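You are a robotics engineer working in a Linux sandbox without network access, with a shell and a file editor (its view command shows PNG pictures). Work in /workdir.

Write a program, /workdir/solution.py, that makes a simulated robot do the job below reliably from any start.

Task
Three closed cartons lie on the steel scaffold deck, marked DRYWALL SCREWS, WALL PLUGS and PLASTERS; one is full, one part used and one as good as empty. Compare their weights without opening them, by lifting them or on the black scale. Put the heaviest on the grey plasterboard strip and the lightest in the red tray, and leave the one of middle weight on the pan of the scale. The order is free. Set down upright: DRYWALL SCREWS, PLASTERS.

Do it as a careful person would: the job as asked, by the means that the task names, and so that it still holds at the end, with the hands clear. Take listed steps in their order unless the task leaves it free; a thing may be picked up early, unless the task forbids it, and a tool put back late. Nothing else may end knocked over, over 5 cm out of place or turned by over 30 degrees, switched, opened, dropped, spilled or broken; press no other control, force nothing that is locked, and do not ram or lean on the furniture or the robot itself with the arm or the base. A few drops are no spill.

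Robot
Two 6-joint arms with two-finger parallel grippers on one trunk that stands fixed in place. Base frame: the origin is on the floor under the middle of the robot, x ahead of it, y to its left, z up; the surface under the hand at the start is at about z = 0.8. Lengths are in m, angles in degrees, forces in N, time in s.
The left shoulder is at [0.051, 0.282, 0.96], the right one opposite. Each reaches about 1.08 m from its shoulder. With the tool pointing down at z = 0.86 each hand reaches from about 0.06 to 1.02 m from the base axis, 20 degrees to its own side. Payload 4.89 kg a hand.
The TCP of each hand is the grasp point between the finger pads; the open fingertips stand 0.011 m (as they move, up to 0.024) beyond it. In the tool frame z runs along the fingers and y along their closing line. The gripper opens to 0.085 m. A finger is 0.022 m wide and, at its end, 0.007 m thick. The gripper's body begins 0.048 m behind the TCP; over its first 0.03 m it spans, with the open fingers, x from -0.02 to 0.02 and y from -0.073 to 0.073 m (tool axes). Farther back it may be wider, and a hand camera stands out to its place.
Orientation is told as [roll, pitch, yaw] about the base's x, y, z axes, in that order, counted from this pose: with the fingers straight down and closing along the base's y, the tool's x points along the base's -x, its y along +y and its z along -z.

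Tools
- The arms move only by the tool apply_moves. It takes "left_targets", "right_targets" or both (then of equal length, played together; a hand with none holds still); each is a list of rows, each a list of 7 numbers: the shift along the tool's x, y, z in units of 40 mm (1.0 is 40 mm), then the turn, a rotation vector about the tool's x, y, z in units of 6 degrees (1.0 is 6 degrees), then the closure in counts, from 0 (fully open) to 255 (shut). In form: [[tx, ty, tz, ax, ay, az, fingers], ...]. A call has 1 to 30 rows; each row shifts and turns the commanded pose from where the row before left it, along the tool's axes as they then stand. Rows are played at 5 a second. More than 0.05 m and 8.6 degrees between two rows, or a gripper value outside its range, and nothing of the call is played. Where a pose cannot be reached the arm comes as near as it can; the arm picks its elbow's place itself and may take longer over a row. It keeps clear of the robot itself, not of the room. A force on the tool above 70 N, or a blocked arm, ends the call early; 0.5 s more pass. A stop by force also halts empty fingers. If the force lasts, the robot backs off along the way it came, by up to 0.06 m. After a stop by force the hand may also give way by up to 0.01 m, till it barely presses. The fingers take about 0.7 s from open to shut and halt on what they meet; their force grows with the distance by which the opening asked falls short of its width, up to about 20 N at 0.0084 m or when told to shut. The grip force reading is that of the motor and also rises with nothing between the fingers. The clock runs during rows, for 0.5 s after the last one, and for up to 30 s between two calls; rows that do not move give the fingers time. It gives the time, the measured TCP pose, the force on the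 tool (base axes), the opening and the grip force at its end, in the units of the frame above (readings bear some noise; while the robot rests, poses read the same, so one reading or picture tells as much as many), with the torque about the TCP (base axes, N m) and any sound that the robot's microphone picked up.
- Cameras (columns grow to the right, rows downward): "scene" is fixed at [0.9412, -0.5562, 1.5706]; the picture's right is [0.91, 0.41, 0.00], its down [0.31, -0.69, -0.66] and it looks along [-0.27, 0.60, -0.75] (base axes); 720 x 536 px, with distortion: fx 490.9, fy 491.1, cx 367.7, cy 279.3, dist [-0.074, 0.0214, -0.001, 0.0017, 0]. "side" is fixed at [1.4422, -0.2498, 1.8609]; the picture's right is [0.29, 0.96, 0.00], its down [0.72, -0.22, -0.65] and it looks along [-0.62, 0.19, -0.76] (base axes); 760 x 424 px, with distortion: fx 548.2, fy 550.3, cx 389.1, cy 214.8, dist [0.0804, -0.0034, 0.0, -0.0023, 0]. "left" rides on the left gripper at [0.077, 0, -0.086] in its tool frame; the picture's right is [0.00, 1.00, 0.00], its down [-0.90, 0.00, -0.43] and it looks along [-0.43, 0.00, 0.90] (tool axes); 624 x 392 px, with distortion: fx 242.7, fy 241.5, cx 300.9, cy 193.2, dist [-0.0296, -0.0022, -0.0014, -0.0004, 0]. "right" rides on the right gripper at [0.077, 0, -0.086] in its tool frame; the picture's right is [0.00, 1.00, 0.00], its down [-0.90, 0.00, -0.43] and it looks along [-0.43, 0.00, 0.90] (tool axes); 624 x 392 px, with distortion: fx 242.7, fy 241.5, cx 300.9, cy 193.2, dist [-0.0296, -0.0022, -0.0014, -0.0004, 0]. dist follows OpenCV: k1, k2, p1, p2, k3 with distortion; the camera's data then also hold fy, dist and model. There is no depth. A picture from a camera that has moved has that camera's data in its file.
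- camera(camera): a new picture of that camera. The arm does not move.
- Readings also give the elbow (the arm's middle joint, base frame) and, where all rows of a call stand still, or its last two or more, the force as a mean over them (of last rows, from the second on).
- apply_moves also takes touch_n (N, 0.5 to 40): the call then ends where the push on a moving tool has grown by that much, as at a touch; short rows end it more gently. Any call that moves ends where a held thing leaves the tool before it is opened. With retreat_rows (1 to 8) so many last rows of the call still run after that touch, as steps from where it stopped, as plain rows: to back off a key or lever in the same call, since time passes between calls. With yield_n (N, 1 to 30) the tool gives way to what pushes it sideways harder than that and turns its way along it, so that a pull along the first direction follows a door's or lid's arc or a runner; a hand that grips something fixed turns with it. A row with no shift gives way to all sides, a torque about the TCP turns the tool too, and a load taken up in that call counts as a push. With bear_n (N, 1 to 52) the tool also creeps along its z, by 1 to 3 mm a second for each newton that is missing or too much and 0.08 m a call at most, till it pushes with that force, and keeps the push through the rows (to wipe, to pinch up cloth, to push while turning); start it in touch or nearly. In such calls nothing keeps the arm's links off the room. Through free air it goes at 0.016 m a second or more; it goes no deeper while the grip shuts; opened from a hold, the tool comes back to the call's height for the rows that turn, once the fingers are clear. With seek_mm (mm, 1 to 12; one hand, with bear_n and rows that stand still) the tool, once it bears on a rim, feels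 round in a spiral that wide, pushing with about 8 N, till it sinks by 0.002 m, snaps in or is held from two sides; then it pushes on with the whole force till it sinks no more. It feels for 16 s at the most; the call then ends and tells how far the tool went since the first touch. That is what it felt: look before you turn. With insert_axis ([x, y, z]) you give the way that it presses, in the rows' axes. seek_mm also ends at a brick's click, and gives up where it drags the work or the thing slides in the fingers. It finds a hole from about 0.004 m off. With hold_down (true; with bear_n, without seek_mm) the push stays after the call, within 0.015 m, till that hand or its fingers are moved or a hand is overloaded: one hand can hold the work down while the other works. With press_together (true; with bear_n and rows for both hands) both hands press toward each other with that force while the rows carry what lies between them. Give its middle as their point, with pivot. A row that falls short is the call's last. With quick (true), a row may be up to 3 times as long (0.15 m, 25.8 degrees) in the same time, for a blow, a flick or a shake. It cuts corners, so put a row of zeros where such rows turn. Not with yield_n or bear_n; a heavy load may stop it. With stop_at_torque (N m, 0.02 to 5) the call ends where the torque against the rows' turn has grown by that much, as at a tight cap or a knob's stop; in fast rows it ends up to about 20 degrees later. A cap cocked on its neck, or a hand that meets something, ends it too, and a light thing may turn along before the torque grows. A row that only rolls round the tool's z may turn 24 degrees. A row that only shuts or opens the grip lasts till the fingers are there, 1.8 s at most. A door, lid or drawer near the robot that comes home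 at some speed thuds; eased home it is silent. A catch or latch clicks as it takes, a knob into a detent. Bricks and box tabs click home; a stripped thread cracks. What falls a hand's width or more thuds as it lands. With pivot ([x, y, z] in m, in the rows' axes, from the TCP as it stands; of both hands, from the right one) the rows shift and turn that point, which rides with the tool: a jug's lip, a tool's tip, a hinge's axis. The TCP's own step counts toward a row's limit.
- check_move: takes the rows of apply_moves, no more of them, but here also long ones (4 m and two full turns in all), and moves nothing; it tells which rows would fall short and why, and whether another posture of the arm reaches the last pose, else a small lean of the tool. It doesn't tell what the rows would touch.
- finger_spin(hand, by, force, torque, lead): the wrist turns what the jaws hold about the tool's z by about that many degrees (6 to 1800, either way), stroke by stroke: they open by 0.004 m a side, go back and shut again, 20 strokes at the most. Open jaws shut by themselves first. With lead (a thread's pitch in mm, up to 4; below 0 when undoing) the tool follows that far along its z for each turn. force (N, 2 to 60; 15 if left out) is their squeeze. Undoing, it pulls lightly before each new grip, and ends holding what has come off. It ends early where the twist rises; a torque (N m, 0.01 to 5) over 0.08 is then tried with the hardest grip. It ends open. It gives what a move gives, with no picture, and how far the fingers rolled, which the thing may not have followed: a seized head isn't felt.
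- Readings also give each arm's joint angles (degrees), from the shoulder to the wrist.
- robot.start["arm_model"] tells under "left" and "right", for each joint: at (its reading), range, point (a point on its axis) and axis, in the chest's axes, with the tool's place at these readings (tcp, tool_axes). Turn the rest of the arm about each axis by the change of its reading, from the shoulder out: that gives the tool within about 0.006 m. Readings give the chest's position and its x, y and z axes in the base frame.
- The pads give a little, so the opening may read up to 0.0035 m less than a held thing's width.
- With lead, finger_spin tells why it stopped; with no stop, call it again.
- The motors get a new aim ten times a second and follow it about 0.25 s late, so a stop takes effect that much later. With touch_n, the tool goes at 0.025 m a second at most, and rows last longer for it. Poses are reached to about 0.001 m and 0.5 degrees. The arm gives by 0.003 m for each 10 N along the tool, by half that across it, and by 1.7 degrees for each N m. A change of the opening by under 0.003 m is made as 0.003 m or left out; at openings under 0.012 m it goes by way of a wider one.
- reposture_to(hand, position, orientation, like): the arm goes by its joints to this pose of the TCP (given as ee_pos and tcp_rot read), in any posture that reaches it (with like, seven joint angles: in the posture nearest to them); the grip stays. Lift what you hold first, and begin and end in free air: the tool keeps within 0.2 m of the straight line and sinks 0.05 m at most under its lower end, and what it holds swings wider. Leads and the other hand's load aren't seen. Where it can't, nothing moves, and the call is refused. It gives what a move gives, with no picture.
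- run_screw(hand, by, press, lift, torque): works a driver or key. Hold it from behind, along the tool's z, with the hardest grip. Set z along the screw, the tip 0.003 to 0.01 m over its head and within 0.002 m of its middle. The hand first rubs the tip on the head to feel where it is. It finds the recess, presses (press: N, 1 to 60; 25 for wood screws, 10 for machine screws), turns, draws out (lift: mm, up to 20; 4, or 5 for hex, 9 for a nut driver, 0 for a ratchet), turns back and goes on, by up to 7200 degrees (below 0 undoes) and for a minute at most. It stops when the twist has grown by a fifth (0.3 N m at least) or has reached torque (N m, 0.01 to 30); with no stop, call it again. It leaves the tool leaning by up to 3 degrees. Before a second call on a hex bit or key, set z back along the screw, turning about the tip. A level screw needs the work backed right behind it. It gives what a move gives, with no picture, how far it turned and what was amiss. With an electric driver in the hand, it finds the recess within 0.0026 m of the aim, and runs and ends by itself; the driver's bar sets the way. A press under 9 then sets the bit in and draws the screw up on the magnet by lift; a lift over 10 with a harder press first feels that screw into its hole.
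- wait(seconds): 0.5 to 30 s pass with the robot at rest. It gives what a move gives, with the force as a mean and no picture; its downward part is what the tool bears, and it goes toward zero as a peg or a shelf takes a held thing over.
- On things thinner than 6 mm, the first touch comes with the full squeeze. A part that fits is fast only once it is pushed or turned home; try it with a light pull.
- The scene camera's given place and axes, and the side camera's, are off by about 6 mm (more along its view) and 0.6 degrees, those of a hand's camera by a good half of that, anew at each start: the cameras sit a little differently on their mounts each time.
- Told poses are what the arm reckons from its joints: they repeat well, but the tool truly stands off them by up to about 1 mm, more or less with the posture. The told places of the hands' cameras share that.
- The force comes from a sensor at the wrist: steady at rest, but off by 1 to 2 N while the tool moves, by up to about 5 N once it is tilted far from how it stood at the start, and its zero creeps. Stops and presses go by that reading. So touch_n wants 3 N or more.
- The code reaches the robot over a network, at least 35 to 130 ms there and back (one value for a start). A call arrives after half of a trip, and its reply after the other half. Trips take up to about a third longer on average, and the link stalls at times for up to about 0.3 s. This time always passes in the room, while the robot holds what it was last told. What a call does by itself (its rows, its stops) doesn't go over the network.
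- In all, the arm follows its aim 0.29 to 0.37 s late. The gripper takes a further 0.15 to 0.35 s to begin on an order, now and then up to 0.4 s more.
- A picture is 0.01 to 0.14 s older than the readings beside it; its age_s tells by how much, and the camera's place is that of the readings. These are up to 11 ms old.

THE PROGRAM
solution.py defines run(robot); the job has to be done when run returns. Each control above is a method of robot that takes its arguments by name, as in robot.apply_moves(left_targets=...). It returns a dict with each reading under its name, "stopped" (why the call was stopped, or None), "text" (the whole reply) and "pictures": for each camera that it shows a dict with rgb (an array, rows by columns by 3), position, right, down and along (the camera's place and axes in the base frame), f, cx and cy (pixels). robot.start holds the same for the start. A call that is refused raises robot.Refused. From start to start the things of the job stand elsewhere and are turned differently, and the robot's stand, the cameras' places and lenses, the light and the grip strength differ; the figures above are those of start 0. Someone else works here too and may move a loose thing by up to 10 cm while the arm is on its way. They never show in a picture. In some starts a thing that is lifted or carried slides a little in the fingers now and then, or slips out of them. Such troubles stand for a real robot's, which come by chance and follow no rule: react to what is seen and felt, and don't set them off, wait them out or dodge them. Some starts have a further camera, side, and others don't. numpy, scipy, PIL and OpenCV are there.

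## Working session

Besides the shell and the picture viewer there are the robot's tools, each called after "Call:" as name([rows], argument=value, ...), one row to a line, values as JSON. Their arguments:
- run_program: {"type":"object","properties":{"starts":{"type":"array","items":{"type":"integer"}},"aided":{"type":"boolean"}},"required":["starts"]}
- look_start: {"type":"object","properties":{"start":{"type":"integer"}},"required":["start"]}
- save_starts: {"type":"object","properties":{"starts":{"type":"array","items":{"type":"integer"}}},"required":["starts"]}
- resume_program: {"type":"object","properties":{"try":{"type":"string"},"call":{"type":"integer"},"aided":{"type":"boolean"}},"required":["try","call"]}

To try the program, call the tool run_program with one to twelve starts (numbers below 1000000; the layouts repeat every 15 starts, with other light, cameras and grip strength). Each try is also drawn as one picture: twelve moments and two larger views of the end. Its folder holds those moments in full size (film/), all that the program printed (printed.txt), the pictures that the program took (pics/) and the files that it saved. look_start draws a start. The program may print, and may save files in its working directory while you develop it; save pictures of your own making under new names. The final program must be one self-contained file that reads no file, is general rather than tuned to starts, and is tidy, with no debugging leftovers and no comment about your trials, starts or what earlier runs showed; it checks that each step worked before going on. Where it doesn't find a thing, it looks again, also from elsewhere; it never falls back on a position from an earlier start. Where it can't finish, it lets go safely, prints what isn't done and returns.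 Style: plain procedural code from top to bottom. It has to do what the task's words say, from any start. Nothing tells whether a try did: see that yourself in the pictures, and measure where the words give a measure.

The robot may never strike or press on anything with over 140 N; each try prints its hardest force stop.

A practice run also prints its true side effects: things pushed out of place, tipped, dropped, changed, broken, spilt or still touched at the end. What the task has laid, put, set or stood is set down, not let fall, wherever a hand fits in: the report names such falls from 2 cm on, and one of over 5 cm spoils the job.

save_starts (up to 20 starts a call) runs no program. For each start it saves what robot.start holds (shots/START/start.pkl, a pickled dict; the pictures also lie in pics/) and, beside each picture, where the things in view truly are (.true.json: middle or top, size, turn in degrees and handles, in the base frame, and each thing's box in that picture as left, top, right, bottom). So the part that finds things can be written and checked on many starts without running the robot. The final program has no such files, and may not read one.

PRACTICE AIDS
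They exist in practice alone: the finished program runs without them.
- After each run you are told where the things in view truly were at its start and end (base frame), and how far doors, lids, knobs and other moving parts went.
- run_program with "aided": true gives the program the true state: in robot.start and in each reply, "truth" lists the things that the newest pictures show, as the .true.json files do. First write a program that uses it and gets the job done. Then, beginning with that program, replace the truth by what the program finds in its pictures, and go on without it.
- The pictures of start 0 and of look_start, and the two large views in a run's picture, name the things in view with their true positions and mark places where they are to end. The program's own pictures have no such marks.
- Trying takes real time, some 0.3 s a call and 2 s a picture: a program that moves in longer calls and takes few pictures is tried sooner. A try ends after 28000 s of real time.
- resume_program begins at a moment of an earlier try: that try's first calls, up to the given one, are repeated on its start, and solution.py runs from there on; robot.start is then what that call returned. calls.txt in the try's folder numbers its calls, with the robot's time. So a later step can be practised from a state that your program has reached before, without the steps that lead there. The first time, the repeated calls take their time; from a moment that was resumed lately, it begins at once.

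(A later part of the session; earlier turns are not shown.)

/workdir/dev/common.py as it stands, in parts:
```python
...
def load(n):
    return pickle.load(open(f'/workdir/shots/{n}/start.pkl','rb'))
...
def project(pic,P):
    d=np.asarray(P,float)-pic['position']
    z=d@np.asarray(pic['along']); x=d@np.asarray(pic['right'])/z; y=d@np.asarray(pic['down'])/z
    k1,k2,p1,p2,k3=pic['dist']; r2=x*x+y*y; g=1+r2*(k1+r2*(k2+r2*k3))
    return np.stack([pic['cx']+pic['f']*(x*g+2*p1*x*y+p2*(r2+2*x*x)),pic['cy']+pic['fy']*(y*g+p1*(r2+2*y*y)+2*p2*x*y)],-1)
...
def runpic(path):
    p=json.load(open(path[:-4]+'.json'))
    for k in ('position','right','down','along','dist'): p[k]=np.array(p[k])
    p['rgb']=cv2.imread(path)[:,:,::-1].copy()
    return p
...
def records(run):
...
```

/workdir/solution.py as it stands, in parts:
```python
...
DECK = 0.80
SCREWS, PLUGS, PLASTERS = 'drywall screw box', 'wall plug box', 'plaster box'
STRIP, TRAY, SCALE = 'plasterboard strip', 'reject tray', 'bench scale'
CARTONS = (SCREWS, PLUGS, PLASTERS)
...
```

View /workdir/dev/a.jpg

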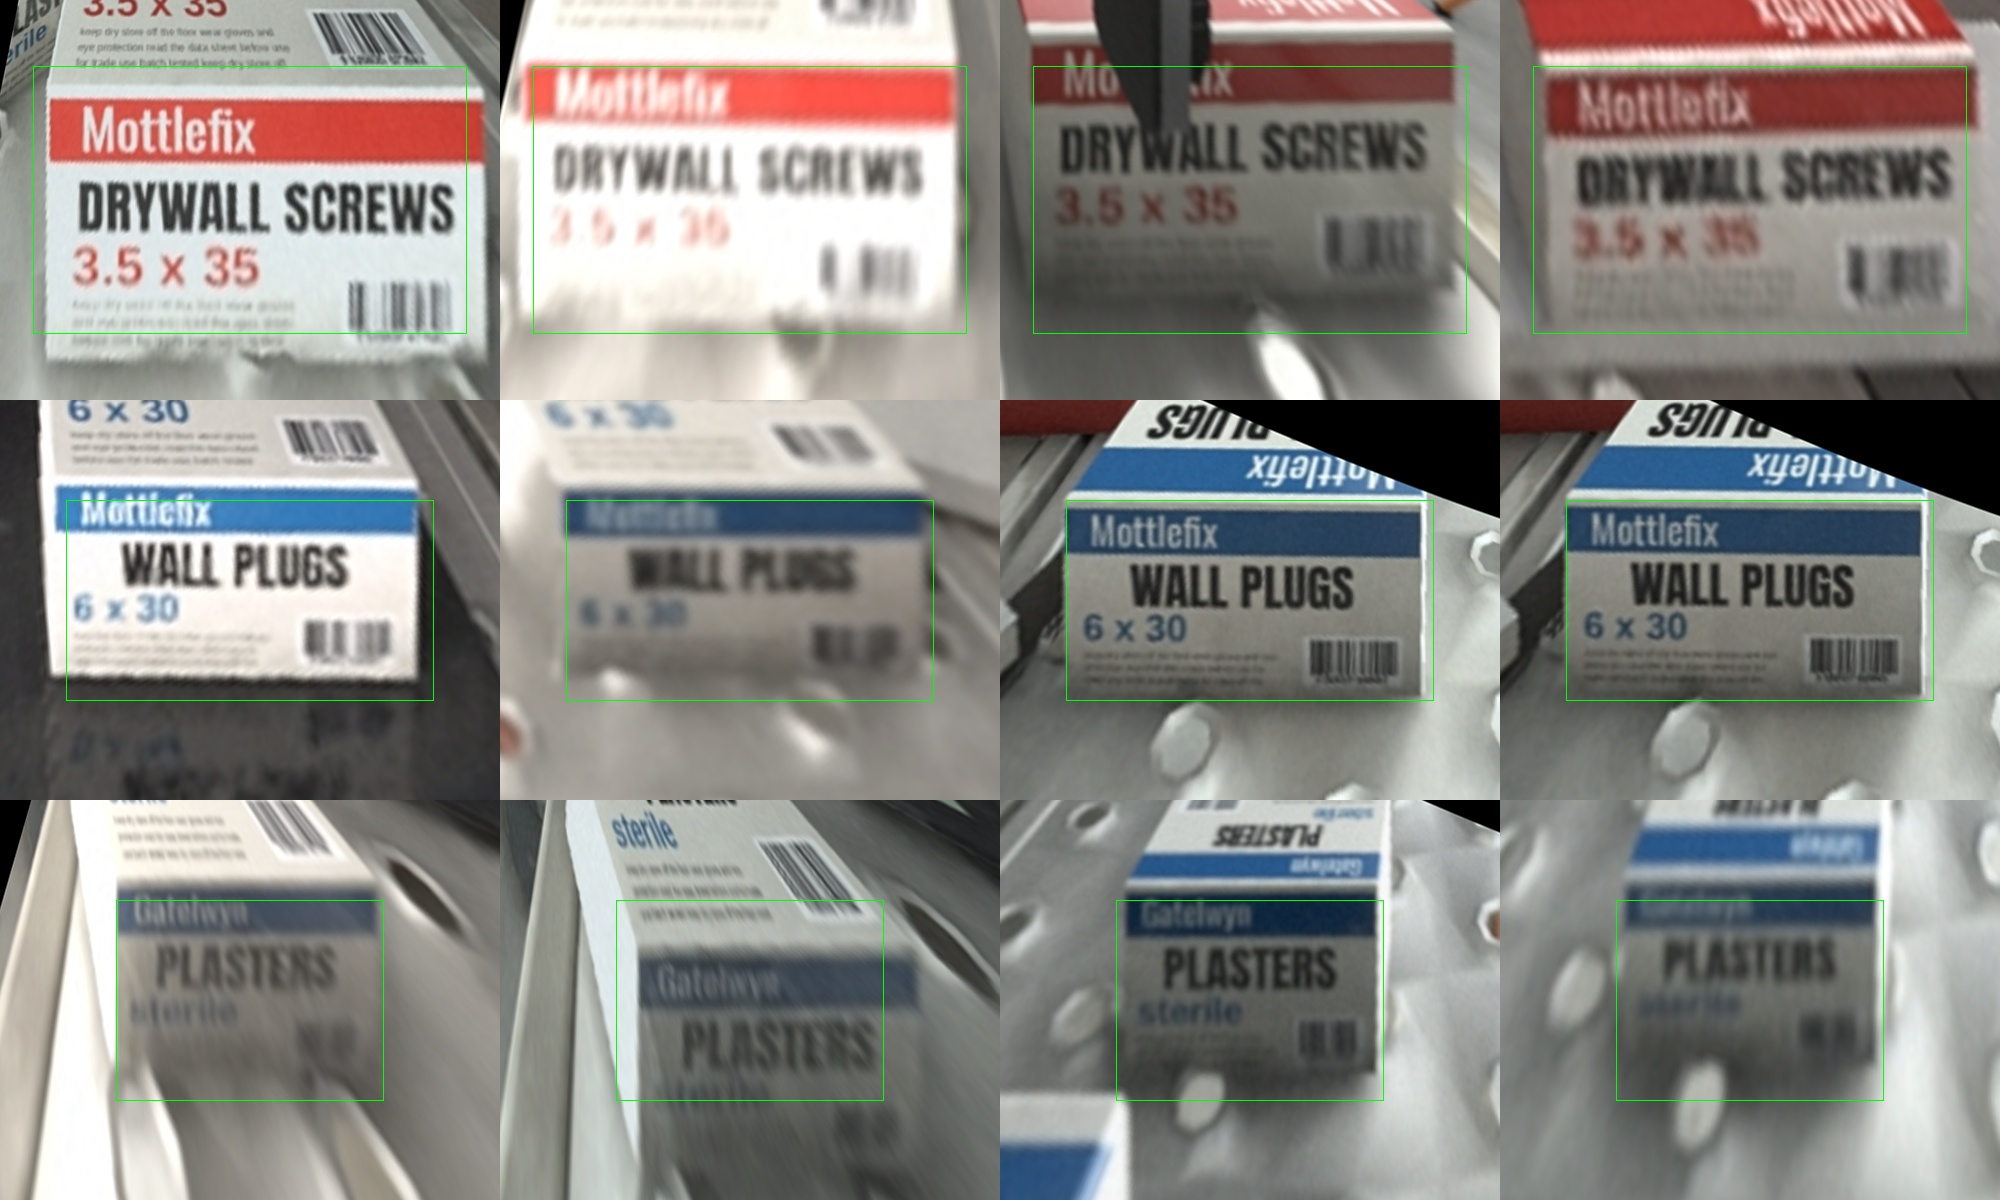

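View /workdir/dev/b.jpg

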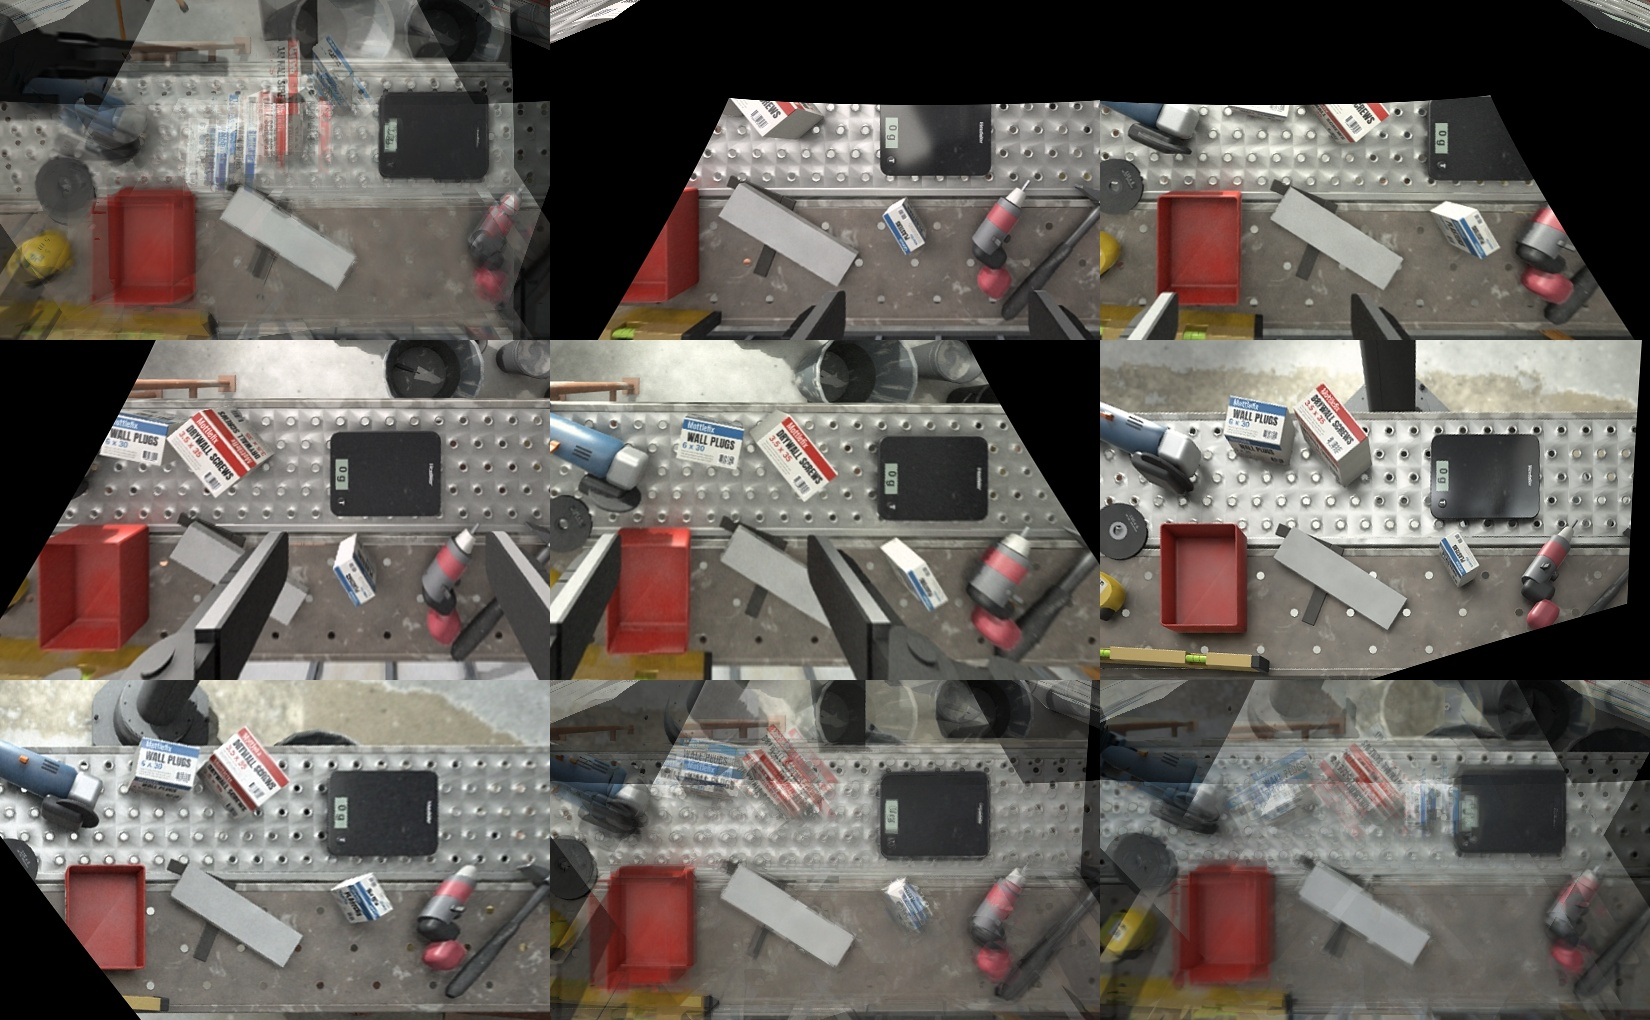

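```bash
cd /workdir/dev; cat > per.py <<'E'
from functools import lru_cache
from types import SimpleNamespace
import cv2
import numpy as np
from scipy.spatial.transform import Rotation
from scipy.special import ndtr

DECK = 0.80
DOWN = np.diag([-1.0, 1.0, -1.0])
SCREWS, PLUGS, PLASTERS = 'drywall screw box', 'wall plug box', 'plaster box'
STRIP, TRAY, SCALE = 'plasterboard strip', 'reject tray', 'bench scale'
CARTONS = (SCREWS, PLUGS, PLASTERS)
SIZE = {SCREWS: (0.13, 0.075, 0.08), PLUGS: (0.11, 0.075, 0.06), PLASTERS: (0.08, 0.04, 0.06),
        STRIP: (0.27, 0.075, 0.017), TRAY: (0.20, 0.15, 0.05), SCALE: (0.17, 0.22, 0.018)}
SIZE = {k: np.array(v) for k, v in SIZE.items()}
PAPER, BLACK, RED, BLUE = (1.0, 0.0), (0.15, 0.0), (0.45, 0.55), (0.45, -0.45)
PRINT = {SCREWS: (RED, 0.64, 1.68, 0.69), PLUGS: (BLUE, 0.64, 1.15, 0.53), PLASTERS: (BLUE, 0.58, 0.92, 0.55)}
# right, up, outward
FACES = np.array([[(1, 0, 0), (0, 1, 0), (0, 0, 1)], [(1, 0, 0), (0, 0, 1), (0, -1, 0)], [(-1, 0, 0), (0, 0, 1), (0, 1, 0)]], float)
CORNERS = np.array([(x, y, z) for x in (-.5, .5) for y in (-.5, .5) for z in (-.5, .5)])

def turn(axis, degrees):
    return Rotation.from_rotvec(np.multiply.outer(np.radians(degrees), np.eye(3)['xyz'.index(axis)])).as_matrix()

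def project(view, points):
    x, y, depth = np.moveaxis((points - view.position) @ view.axes.T, -1, 0)
    x, y = x / np.maximum(depth, 1e-3), y / np.maximum(depth, 1e-3)
    k1, k2, p1, p2, k3 = view.dist
    r2 = np.minimum(x * x + y * y, 3.5)
    gain = 1 + r2 * (k1 + r2 * (k2 + r2 * k3))
    u = view.cx + view.fx * (x * gain + 2 * p1 * x * y + p2 * (r2 + 2 * x * x))
    v = view.cy + view.fy * (y * gain + 2 * p2 * x * y + p1 * (r2 + 2 * y * y))
    return np.clip(np.stack([u, v], -1), -9999, 9999).astype(np.float32)

def sample(image, pixels):
    return cv2.remap(image, pixels, None, cv2.INTER_LINEAR)

def make_view(pic):
    rgb = pic['rgb'].astype(np.float32)
    grey = rgb.mean(2)
    neutral = np.median(rgb[(grey > np.median(grey)) & (grey <= np.percentile(grey, 90))], axis=0)
    rgb = rgb / neutral
    image = np.dstack([rgb.mean(2), rgb[..., 0] - rgb[..., 2], np.ones_like(grey)])
    return SimpleNamespace(position=np.array(pic['position']), axes=np.array([pic['right'], pic['down'], pic['along']]),
                           fx=pic['f'], fy=pic.get('fy', pic['f']), cx=pic['cx'], cy=pic['cy'], dist=[float(k) for k in pic.get('dist', [0] * 5)], image=image, blurs={})

def blurred(view, blur, point):
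    pixels = blur * view.fx / np.linalg.norm(point - view.position)
    level = int(round(2 * np.log2(np.sqrt(max(pixels ** 2 - 0.6, 0.1)))))
    if level not in view.blurs:
        view.blurs[level] = cv2.GaussianBlur(view.image, (0, 0), 2 ** (level / 2))
    return view.blurs[level]

def blank(view, points):
    hull = cv2.convexHull(project(view, points).astype(np.int32))
    mask = cv2.fillConvexPoly(np.zeros(view.image.shape[:2], np.uint8), hull, 1)
    view.image[mask > 0, 2] = 0
    view.blurs.clear()

def tip_length(opening):
    return 0.011 + 0.013 * np.sqrt(max(1 - (opening / 0.085) ** 2, 0))

def box(xs, ys, zs):
    return np.array([(x, y, z) for x in xs for y in ys for z in zs])

def gripper_parts(opening):
    half, tip = opening / 2, tip_length(opening)
    parts = [box((-.022, .022), (-.045, .045), (-.09, -.05))]
    for s in (-1, 1):
        parts.append(box((-.013, .013), (s * (half - .001), s * (half + .015)), (tip - .045, tip + .001)))
        parts.append(np.vstack([box((-.02, .02), (s * (half - .001), s * (half + .034)), (tip - .06, tip - .04)), box((-.02, .02), (s * .01, s * .075), (-.08,))]))
    return parts

def pad_offset(views):
    """views: (view, tcp, R)"""
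    view, tcp, R = views[0]
    image = cv2.GaussianBlur(np.mean([np.log(v.image[..., 0] + 0.05) for v, _, _ in views], 0), (0, 0), 0.7)
    t = np.linspace(0.1, 0.9, 14)[:, None]
    edge, inward = [], []
    for s in (-1, 1):
        for a, b, d in (((.011, .011), (-.011, .011), (0, -1)), ((-.011, .011), (-.011, -.026), (1, 0)), ((.011, .011), (.011, -.026), (-1, 0))):
            xz = np.array(a) + t * np.subtract(b, a)
            edge.append(np.c_[xz[:, 0], np.full(len(t), s * 0.0427), xz[:, 1]])
            inward.append(np.tile((d[0], 0, d[1]), (len(t), 1)))
    edge, inward = np.vstack(edge), np.vstack(inward)
    on, inside = project(view, tcp + edge @ R.T), project(view, tcp + (edge + 0.001 * inward) @ R.T)
    along = project(view, tcp + (edge + 0.001 * np.cross(inward, (0, 1, 0))) @ R.T) - on
    normal = along[:, ::-1] * (1, -1) / np.linalg.norm(along, axis=1, keepdims=True)
    normal = (normal * np.sign(np.sum(normal * (inside - on), 1, keepdims=True))).astype(np.float32)
    best = np.zeros(3)
    for step, count, width in ((0.001, (11, 11, 16), 2.0), (0.00025, (5, 5, 8), 1.0)):
        offsets = best + step * box(*(range(-n, n + 1) for n in count))
        pixels = project(view, tcp + (edge - offsets[:, None]) @ R.T)
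        contrast = np.clip(sample(image, pixels - width * normal) - sample(image, pixels + width * normal), -0.6, 0.6).mean(1)
        best = offsets[contrast.argmax()]
    return best, contrast.max()

@lru_cache(None)
def label(name, face, fineness):
    right, up, out = FACES[face]
    w, h, d = np.abs(FACES[face]) @ SIZE[name]
    blur = SIZE[name][1] / fineness
    ink, brand, title, note = PRINT[name]
    fit = min(1, 0.86 * w / (title * h))
    half = fit * title * h / w / 2
    patches = [(0, 1, .033, .263, ink, 1), (.08, .08 + brand * h / w, .08, .23, PAPER, .42),
               (.5 - half, .5 + half, .43 - .108 * fit, .43 + .108 * fit, BLACK, .66),
               (.06, .06 + note * h / w, .578, .716, ink, .36), (.06, .59, .77, .95, BLACK, .1), (.693, .935, .70, .89, BLACK, .42)]
    u, v = (a.ravel() for a in np.meshgrid(*((np.arange(n) + .5) / n for n in (int(w / blur / 1.5), int(h / blur / 1.3)))))
    colour = np.tile(PAPER, (len(u), 1))
    for u0, u1, v0, v1, paint, cover in patches:
        share = cover * (ndtr((u - u0) * w / blur) - ndtr((u - u1) * w / blur)) * (ndtr((v - v0) * h / blur) - ndtr((v - v1) * h / blur))
        colour += share[:, None] * (paint - colour)
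    points = np.outer((u - .5) * w, right) + np.outer((.5 - v) * h, up) + out * d / 2
    return SimpleNamespace(points=points, colour=colour.astype(np.float32), blur=blur, centre=out * d / 2, band=up * .352 * h + out * d / 2, out=out, area=w * h)

def normalised(values, weight):
    weight = weight[..., None]
    count = weight.sum(-2, keepdims=True) + 1e-6
    centred = (values - (values * weight).sum(-2, keepdims=True) / count) * weight
    return centred / np.sqrt((centred ** 2).sum((-1, -2), keepdims=True) + 2e-4 * count)

def compare(view, model, R, p, weight=None):
    seen = sample(blurred(view, model.blur, p.mean(0)), project(view, p[:, None] + model.points @ R.transpose(0, 2, 1)))
    if weight is None:
        weight = (seen[..., 2] > 0.9).astype(np.float32)
    return normalised(seen[..., :2], weight), normalised(model.colour, weight), weight

def pixel_area(view, model, R, p):
    ray = view.position - p - R @ model.centre
    distance = np.linalg.norm(ray, axis=-1)
    facing = np.sum(ray * (R @ model.out), -1) / distance
    return np.where(facing > 0.25, facing * model.area * (view.fx / distance) ** 2, 0)

def likeness(view, name, R, p, fineness=32):
    """Mean correlation and the pixels seen"""
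    total, area, whole = 0, 1e-9, 1e-9
    for face in range(len(FACES)):
        model = label(name, face, fineness)
        a = pixel_area(view, model, R, p)
        if a > 0:
            seen, wanted, weight = compare(view, model, R[None], p[None])
            total += a * weight.mean() * (seen * wanted).sum()
            area += a * weight.mean(); whole += a
    return total / area, area, area / whole

def refine(view, name, R, p, free, levels=(16, 32)):
    steps = np.eye(6)[list(free)] * np.array([1, 1, 1, *[2 / SIZE[name][0]] * 3])
    for fineness in levels:
        models = [label(name, f, fineness) for f in range(len(FACES))]
        for _ in range(10):
            probe = np.vstack([np.zeros(6), steps, -steps]) * models[0].blur * 0.4
            Rs, ps = Rotation.from_rotvec(probe[:, 3:]).as_matrix() @ R, p + probe[:, :3]
            rows = []
            for model in models:
                area = pixel_area(view, model, R, p)
                if area > 0:
                    seen, wanted, weight = compare(view, model, R[None], p[None])
                    trust = np.sqrt(area * weight.mean()) * np.clip((seen * wanted).sum(), 0, 1) ** 2
                    rows.append(trust * (compare(view, model, Rs, ps, weight)[0] - wanted).reshape(len(ps), -1))
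            if not rows:
                break
            error = np.hstack(rows)
            slope = (error[1:1 + len(steps)] - error[1 + len(steps):]) / 0.8
            normal = slope @ slope.T
            change = np.clip(-np.linalg.solve(normal + np.eye(len(steps)) * (1e-3 * np.trace(normal) / len(steps) + 1e-9), slope @ error[0]), -2, 2)
            shift = change @ steps * models[0].blur
            R, p = Rotation.from_rotvec(shift[3:]).as_matrix() @ R, p + shift[:3]
            if np.abs(change).max() < 0.02:
                break
    return R, p

def seeds(view, name, near, radius):
    """points on the plane at carton height where the band's colour lies next to paper"""
    step = SIZE[name][1] / 12
    axis = np.arange(-radius, radius, step)
    grid = np.dstack([*np.meshgrid(near[0] + axis, near[1] + axis), np.full((len(axis),) * 2, DECK + SIZE[name][2])])
    seen = sample(blurred(view, step / 2, grid[len(axis) // 2, len(axis) // 2]), project(view, grid))
    tint = np.sign(PRINT[name][0][1]) * seen[..., 1] / (seen[..., 0] + 0.2) * (seen[..., 2] > 0.5)
    ridge = cv2.morphologyEx(tint.astype(np.float32), cv2.MORPH_TOPHAT, np.ones((7, 7)))
    keep = (ridge > 0.12) & (tint > 0.12) & (ridge > 0.6 * cv2.dilate(ridge, np.ones((3, 3))))
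    return grid[keep][np.argsort(-ridge[keep])[:400]]

def candidates(view, name, near, radius, attitudes, count=5):
    rays = seeds(view, name, near, radius) - view.position
    found = []
    for face in range(len(FACES)):
        model = label(name, face, 16)
        R = attitudes[pixel_area(view, model, attitudes, np.array([*near[:2], DECK])) > 0] if face else attitudes[(attitudes @ model.out)[:, 2] > -0.5]
        if not len(R) or not len(rays):
            continue
        band = R @ model.band
        height = DECK + np.abs(R[:, 2]) @ SIZE[name] / 2 + band[:, 2]
        p = (view.position + rays[:, None] * ((height - view.position[2]) / rays[:, 2:])[..., None] - band).reshape(-1, 3)
        R = np.tile(R, (len(rays), 1, 1))
        ok = pixel_area(view, model, R, p) > 250
        R, p = R[ok], p[ok]
        for i in range(0, len(p), 4000):
            seen, wanted, weight = compare(view, model, R[i:i + 4000], p[i:i + 4000])
            score = (seen * wanted).sum((1, 2)) * np.minimum(weight.mean(1) / 0.8, 1)
            found += [(score[k], R[i + k], p[i + k]) for k in np.argsort(-score)[:60]]
    chosen = []
    for score, R, p in sorted(found, key=lambda f: -f[0]):
        if score > 0.5 and len(chosen) < count and all(np.linalg.norm(p - q) > 0.015 or np.trace(R.T @ Q) < 2.7 for Q, q in chosen):
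            chosen.append((R, p))
    return chosen
UPRIGHT = turn('z', np.arange(0, 360, 10))
E
cat > t1.py <<'E'
from common import *
import per,time
from per import *
def hp(l,h): return np.array(l[h+'_ee_pos']),Rotation.from_euler('xyz',l[h+'_tcp_rot'],degrees=True).as_matrix()@DOWN
np.set_printoptions(precision=1,suppress=True)
for s in (1,4,6,13):
    L=records('../runs/004_start%d'%s)
    for h in ('left','right'):
        vs=[(make_view(runpic(l['file'])),*hp(l['now'],h)) for l in L if l['tag']=='survey' and l['cam']==h]
        st=load(s); vs.append((make_view(st['pictures'][h]),*hp(st,h)))
        off,c=pad_offset(vs)
        print(s,h,'pads',off*1000,'%.2f'%c,'single',[pad_offset([v])[0]*1000 for v in vs])
        for l in L:
            if l['cam']==h and l['tag'].startswith('near'):
                name=l['tag'][5:];t=l['true'][name];v=make_view(runpic(l['file']));tcp,Rt=hp(l['now'],h)
                v.position=v.position+Rt@off
                for part in gripper_parts(l['now'][h+'_width']): blank(v,tcp+part@Rt.T)
                R0=turn('z',t['yaw']);p0=np.array(t['centre'])
                R,p=refine(v,name,R0,p0,range(6),(16,32,64))
                R2,p2=refine(v,name,R0,p0,(0,1,2,5),(16,32,64))
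                print('    ',name[:6],'6dof',Rt.T@(p-p0)*1000,Rotation.from_matrix(R0.T@R).as_rotvec(degrees=True),'4dof',Rt.T@(p2-p0)*1000,Rotation.from_matrix(R0.T@R2).as_rotvec(degrees=True)[2:],'%.2f %.0f %.2f'%likeness(v,name,R2,p2))
E
time python3 t1.py | awk '/pads/{n=0} n++<6'
```

```text
1 left pads [ 1.5  1.2 -0.5] 0.40 single [array([ 0.8,  2. , -3. ]), array([ 1.5,  1.8, -2. ]), array([ 0.8,  1.2, -0.5])]
     drywal 6dof [-2.1 -1.4  4.6] [ 0.3  0.5 -0.2] 4dof [-2.5 -1.5  4.9] [-0.3] 0.89 21959 1.00
     drywal 6dof [-2.3 -0.7  4.4] [ 0.   0.3 -0.3] 4dof [-2.7 -0.7  4.6] [-0.4] 0.89 22318 1.00
     drywal 6dof [-2.  -0.8  4.1] [-0.3  0.2 -0.3] 4dof [-2.1 -0.6  4.3] [-0.3] 0.89 22472 1.00
     drywal 6dof [-2.  -0.7  4.4] [ 0.4  0.5 -0.3] 4dof [-2.3 -0.9  4.6] [-0.4] 0.89 22463 1.00
     drywal 6dof [-2.5 -1.1  4.1] [-0.1  0.2 -0.3] 4dof [-3.  -1.   4.5] [-0.4] 0.90 22336 1.00
1 right pads [-2.3  0.5  7.2] 0.39 single [array([-2.3,  0.8,  7. ]), array([-0.5,  0.5,  7.2]), array([-2. ,  0.2,  7.2])]
     drywal 6dof [-3.2  0.7  2.6] [1.8 2.4 0.3] 4dof [-4.3 -0.2  4.1] [-0.1] 0.86 24877 1.00
     wall p 6dof [-2.5  0.1  2.1] [1.1 1.2 0. ] 4dof [-3.3 -0.3  2.9] [-0.2] 0.83 21616 1.00
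     plaste 6dof [-2.2  0.2  3.3] [2. 4. 0.] 4dof [-3.6 -0.7  4.4] [-0.2] 0.87 8171 1.00
     plaste 6dof [-4.3 -1.7  4.2] [-1.9  5.6  0.7] 4dof [-5.6 -0.6  5.4] [0.1] 0.91 6418 1.00
     plaste 6dof [-4.5 -0.9  4.4] [-0.4  7.4  0.9] 4dof [-6.2 -0.6  5.7] [0.1] 0.91 6295 1.00
4 left pads [-4.2 -0.8  6.2] 0.37 single [array([-4.2, -0.5,  6.5]), array([-3.8, -1.2,  8.2]), array([-4.5, -0.8,  7.3])]
     plaste 6dof [-2.8 -1.2  2.8] [ 2.  -1.3 -0.2] 4dof [-3.8 -0.3  3.5] [-0.1] 0.91 8388 1.00
     wall p 6dof [-1.1 -0.6  1.7] [ 1.5  0.3 -0.1] 4dof [-1.2 -1.2  1.8] [-0.2] 0.90 23446 1.00
     wall p 6dof [-1.   0.1  1.8] [1.5 0.2 0.4] 4dof [-1.  -0.5  1.7] [0.3] 0.90 23059 1.00
     wall p 6dof [-1.2  0.1  2. ] [ 1.4 -0.1 -0.2] 4dof [-1.  -0.6  1.7] [-0.2] 0.88 23037 1.00
     wall p 6dof [-1.8  0.4  2.2] [ 1.7 -0.2 -0. ] 4dof [-1.6 -0.4  1.8] [-0.1] 0.88 22497 1.00
4 right pads [2.3 1.8 2. ] 0.44 single [array([1.5, 1.2, 2. ]), array([2.5, 1.5, 2. ]), array([2.3, 1.5, 1.8])]
     drywal 6dof [ 0.1 -0.1  2. ] [ 1.3 -0.  -0. ] 4dof [-0.1 -0.9  2.1] [-0.] 0.94 23934 1.00
     wall p 6dof [1.7 0.1 1.7] [ 0.9 -0.2 -0.2] 4dof [ 1.9 -0.3  1.5] [-0.2] 0.94 20818 1.00
     drywal 6dof [-0.6  0.4  1.8] [ 1.3  0.  -0.5] 4dof [-0.6 -0.4  1.8] [-0.6] 0.94 23755 1.00
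     plaste 6dof [-7.  -1.1  7.1] [ 2.3  1.  -0.8] 4dof [-5.8  0.2  6. ] [-0.8] 0.91 7093 1.00
6 left pads [ 1.2  0.  -0.8] 0.39 single [array([ 1.2,  0. , -1. ]), array([ 2. , -0.8,  0.5]), array([ 1.5,  0. , -0.8])]
     wall p 6dof [-1.  -0.5  2.3] [ 0.7 -0.  -0.5] 4dof [-1.  -0.8  2.2] [-0.5] 0.86 19655 1.00
6 right pads [0.2 0.5 7.8] 0.41 single [array([ 0.2,  0.2, 11. ]), array([0.2, 0. , 6.8]), array([0.5, 0. , 8. ])]
     drywal 6dof [-2.8  0.2  0.2] [1.5 2.1 0.2] 4dof [-3.4 -0.6  0.8] [-0.2] 0.90 25134 1.00
     wall p 6dof [-1.4 -0.6 -0.1] [ 0.2 -0.  -0.1] 4dof [-1.2 -0.7 -0.2] [-0.2] 0.91 22103 1.00
     plaste 6dof [-0.   2.2  0. ] [0.8 1.5 0.9] 4dof [-1.1  1.9  0.9] [0.8] 0.94 8602 1.00
     drywal 6dof [-2.1  1.1  0.3] [1.6 2.1 0.3] 4dof [-2.4  0.1  0.7] [-0.] 0.90 25443 1.00
     plaste 6dof [-1.7  3.4  2.2] [2.9 0.2 0.2] 4dof [-1.9  2.   2.3] [0.2] 0.94 8403 1.00
13 left pads [1.2 5.8 1.5] 0.40 single [array([0.5, 6.2, 0.8]), array([1. , 5.8, 1.8]), array([1. , 6. , 1.8])]
     wall p 6dof [-2.3 -1.   4.8] [1.4 0.3 0.3] 4dof [-2.  -0.4  4.4] [0.3] 0.88 19586 1.00
13 right pads [-6.2 -4.   6.8] 0.41 single [array([-6.2, -4. ,  6.8]), array([-5.2, -4. ,  6.8]), array([-6.5, -3.5,  7. ])]
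     drywal 6dof [-0.9 -0.3  3.5] [ 0.7 -1.2  0.4] 4dof [-1.6 -0.   4.2] [0.6] 0.92 26257 1.00
     wall p 6dof [-3.8 -0.9  3.8] [ 1.5 -0.4  0.3] 4dof [-3.6 -0.2  3.7] [0.3] 0.89 22454 1.00
     plaste 6dof [ 0.9 -3.1  2.5] [-3.4  4.7  0.5] 4dof [-2.6 -1.1  5.5] [-0.2] 0.85 10131 1.00
     plaste 6dof [ 1.2 -3.5  2.4] [-3.8  5.1  0.7] 4dof [-2.5 -1.3  5.5] [-0.2] 0.85 10161 1.00
     plaste 6dof [ 0.6 -3.5  2.8] [-3.9  4.7  0.6] 4dof [-2.8 -1.3  5.7] [-0.2] 0.85 10116 1.00
real	0m12.620s
user	0m10.816s
sys	0m1.511s
```

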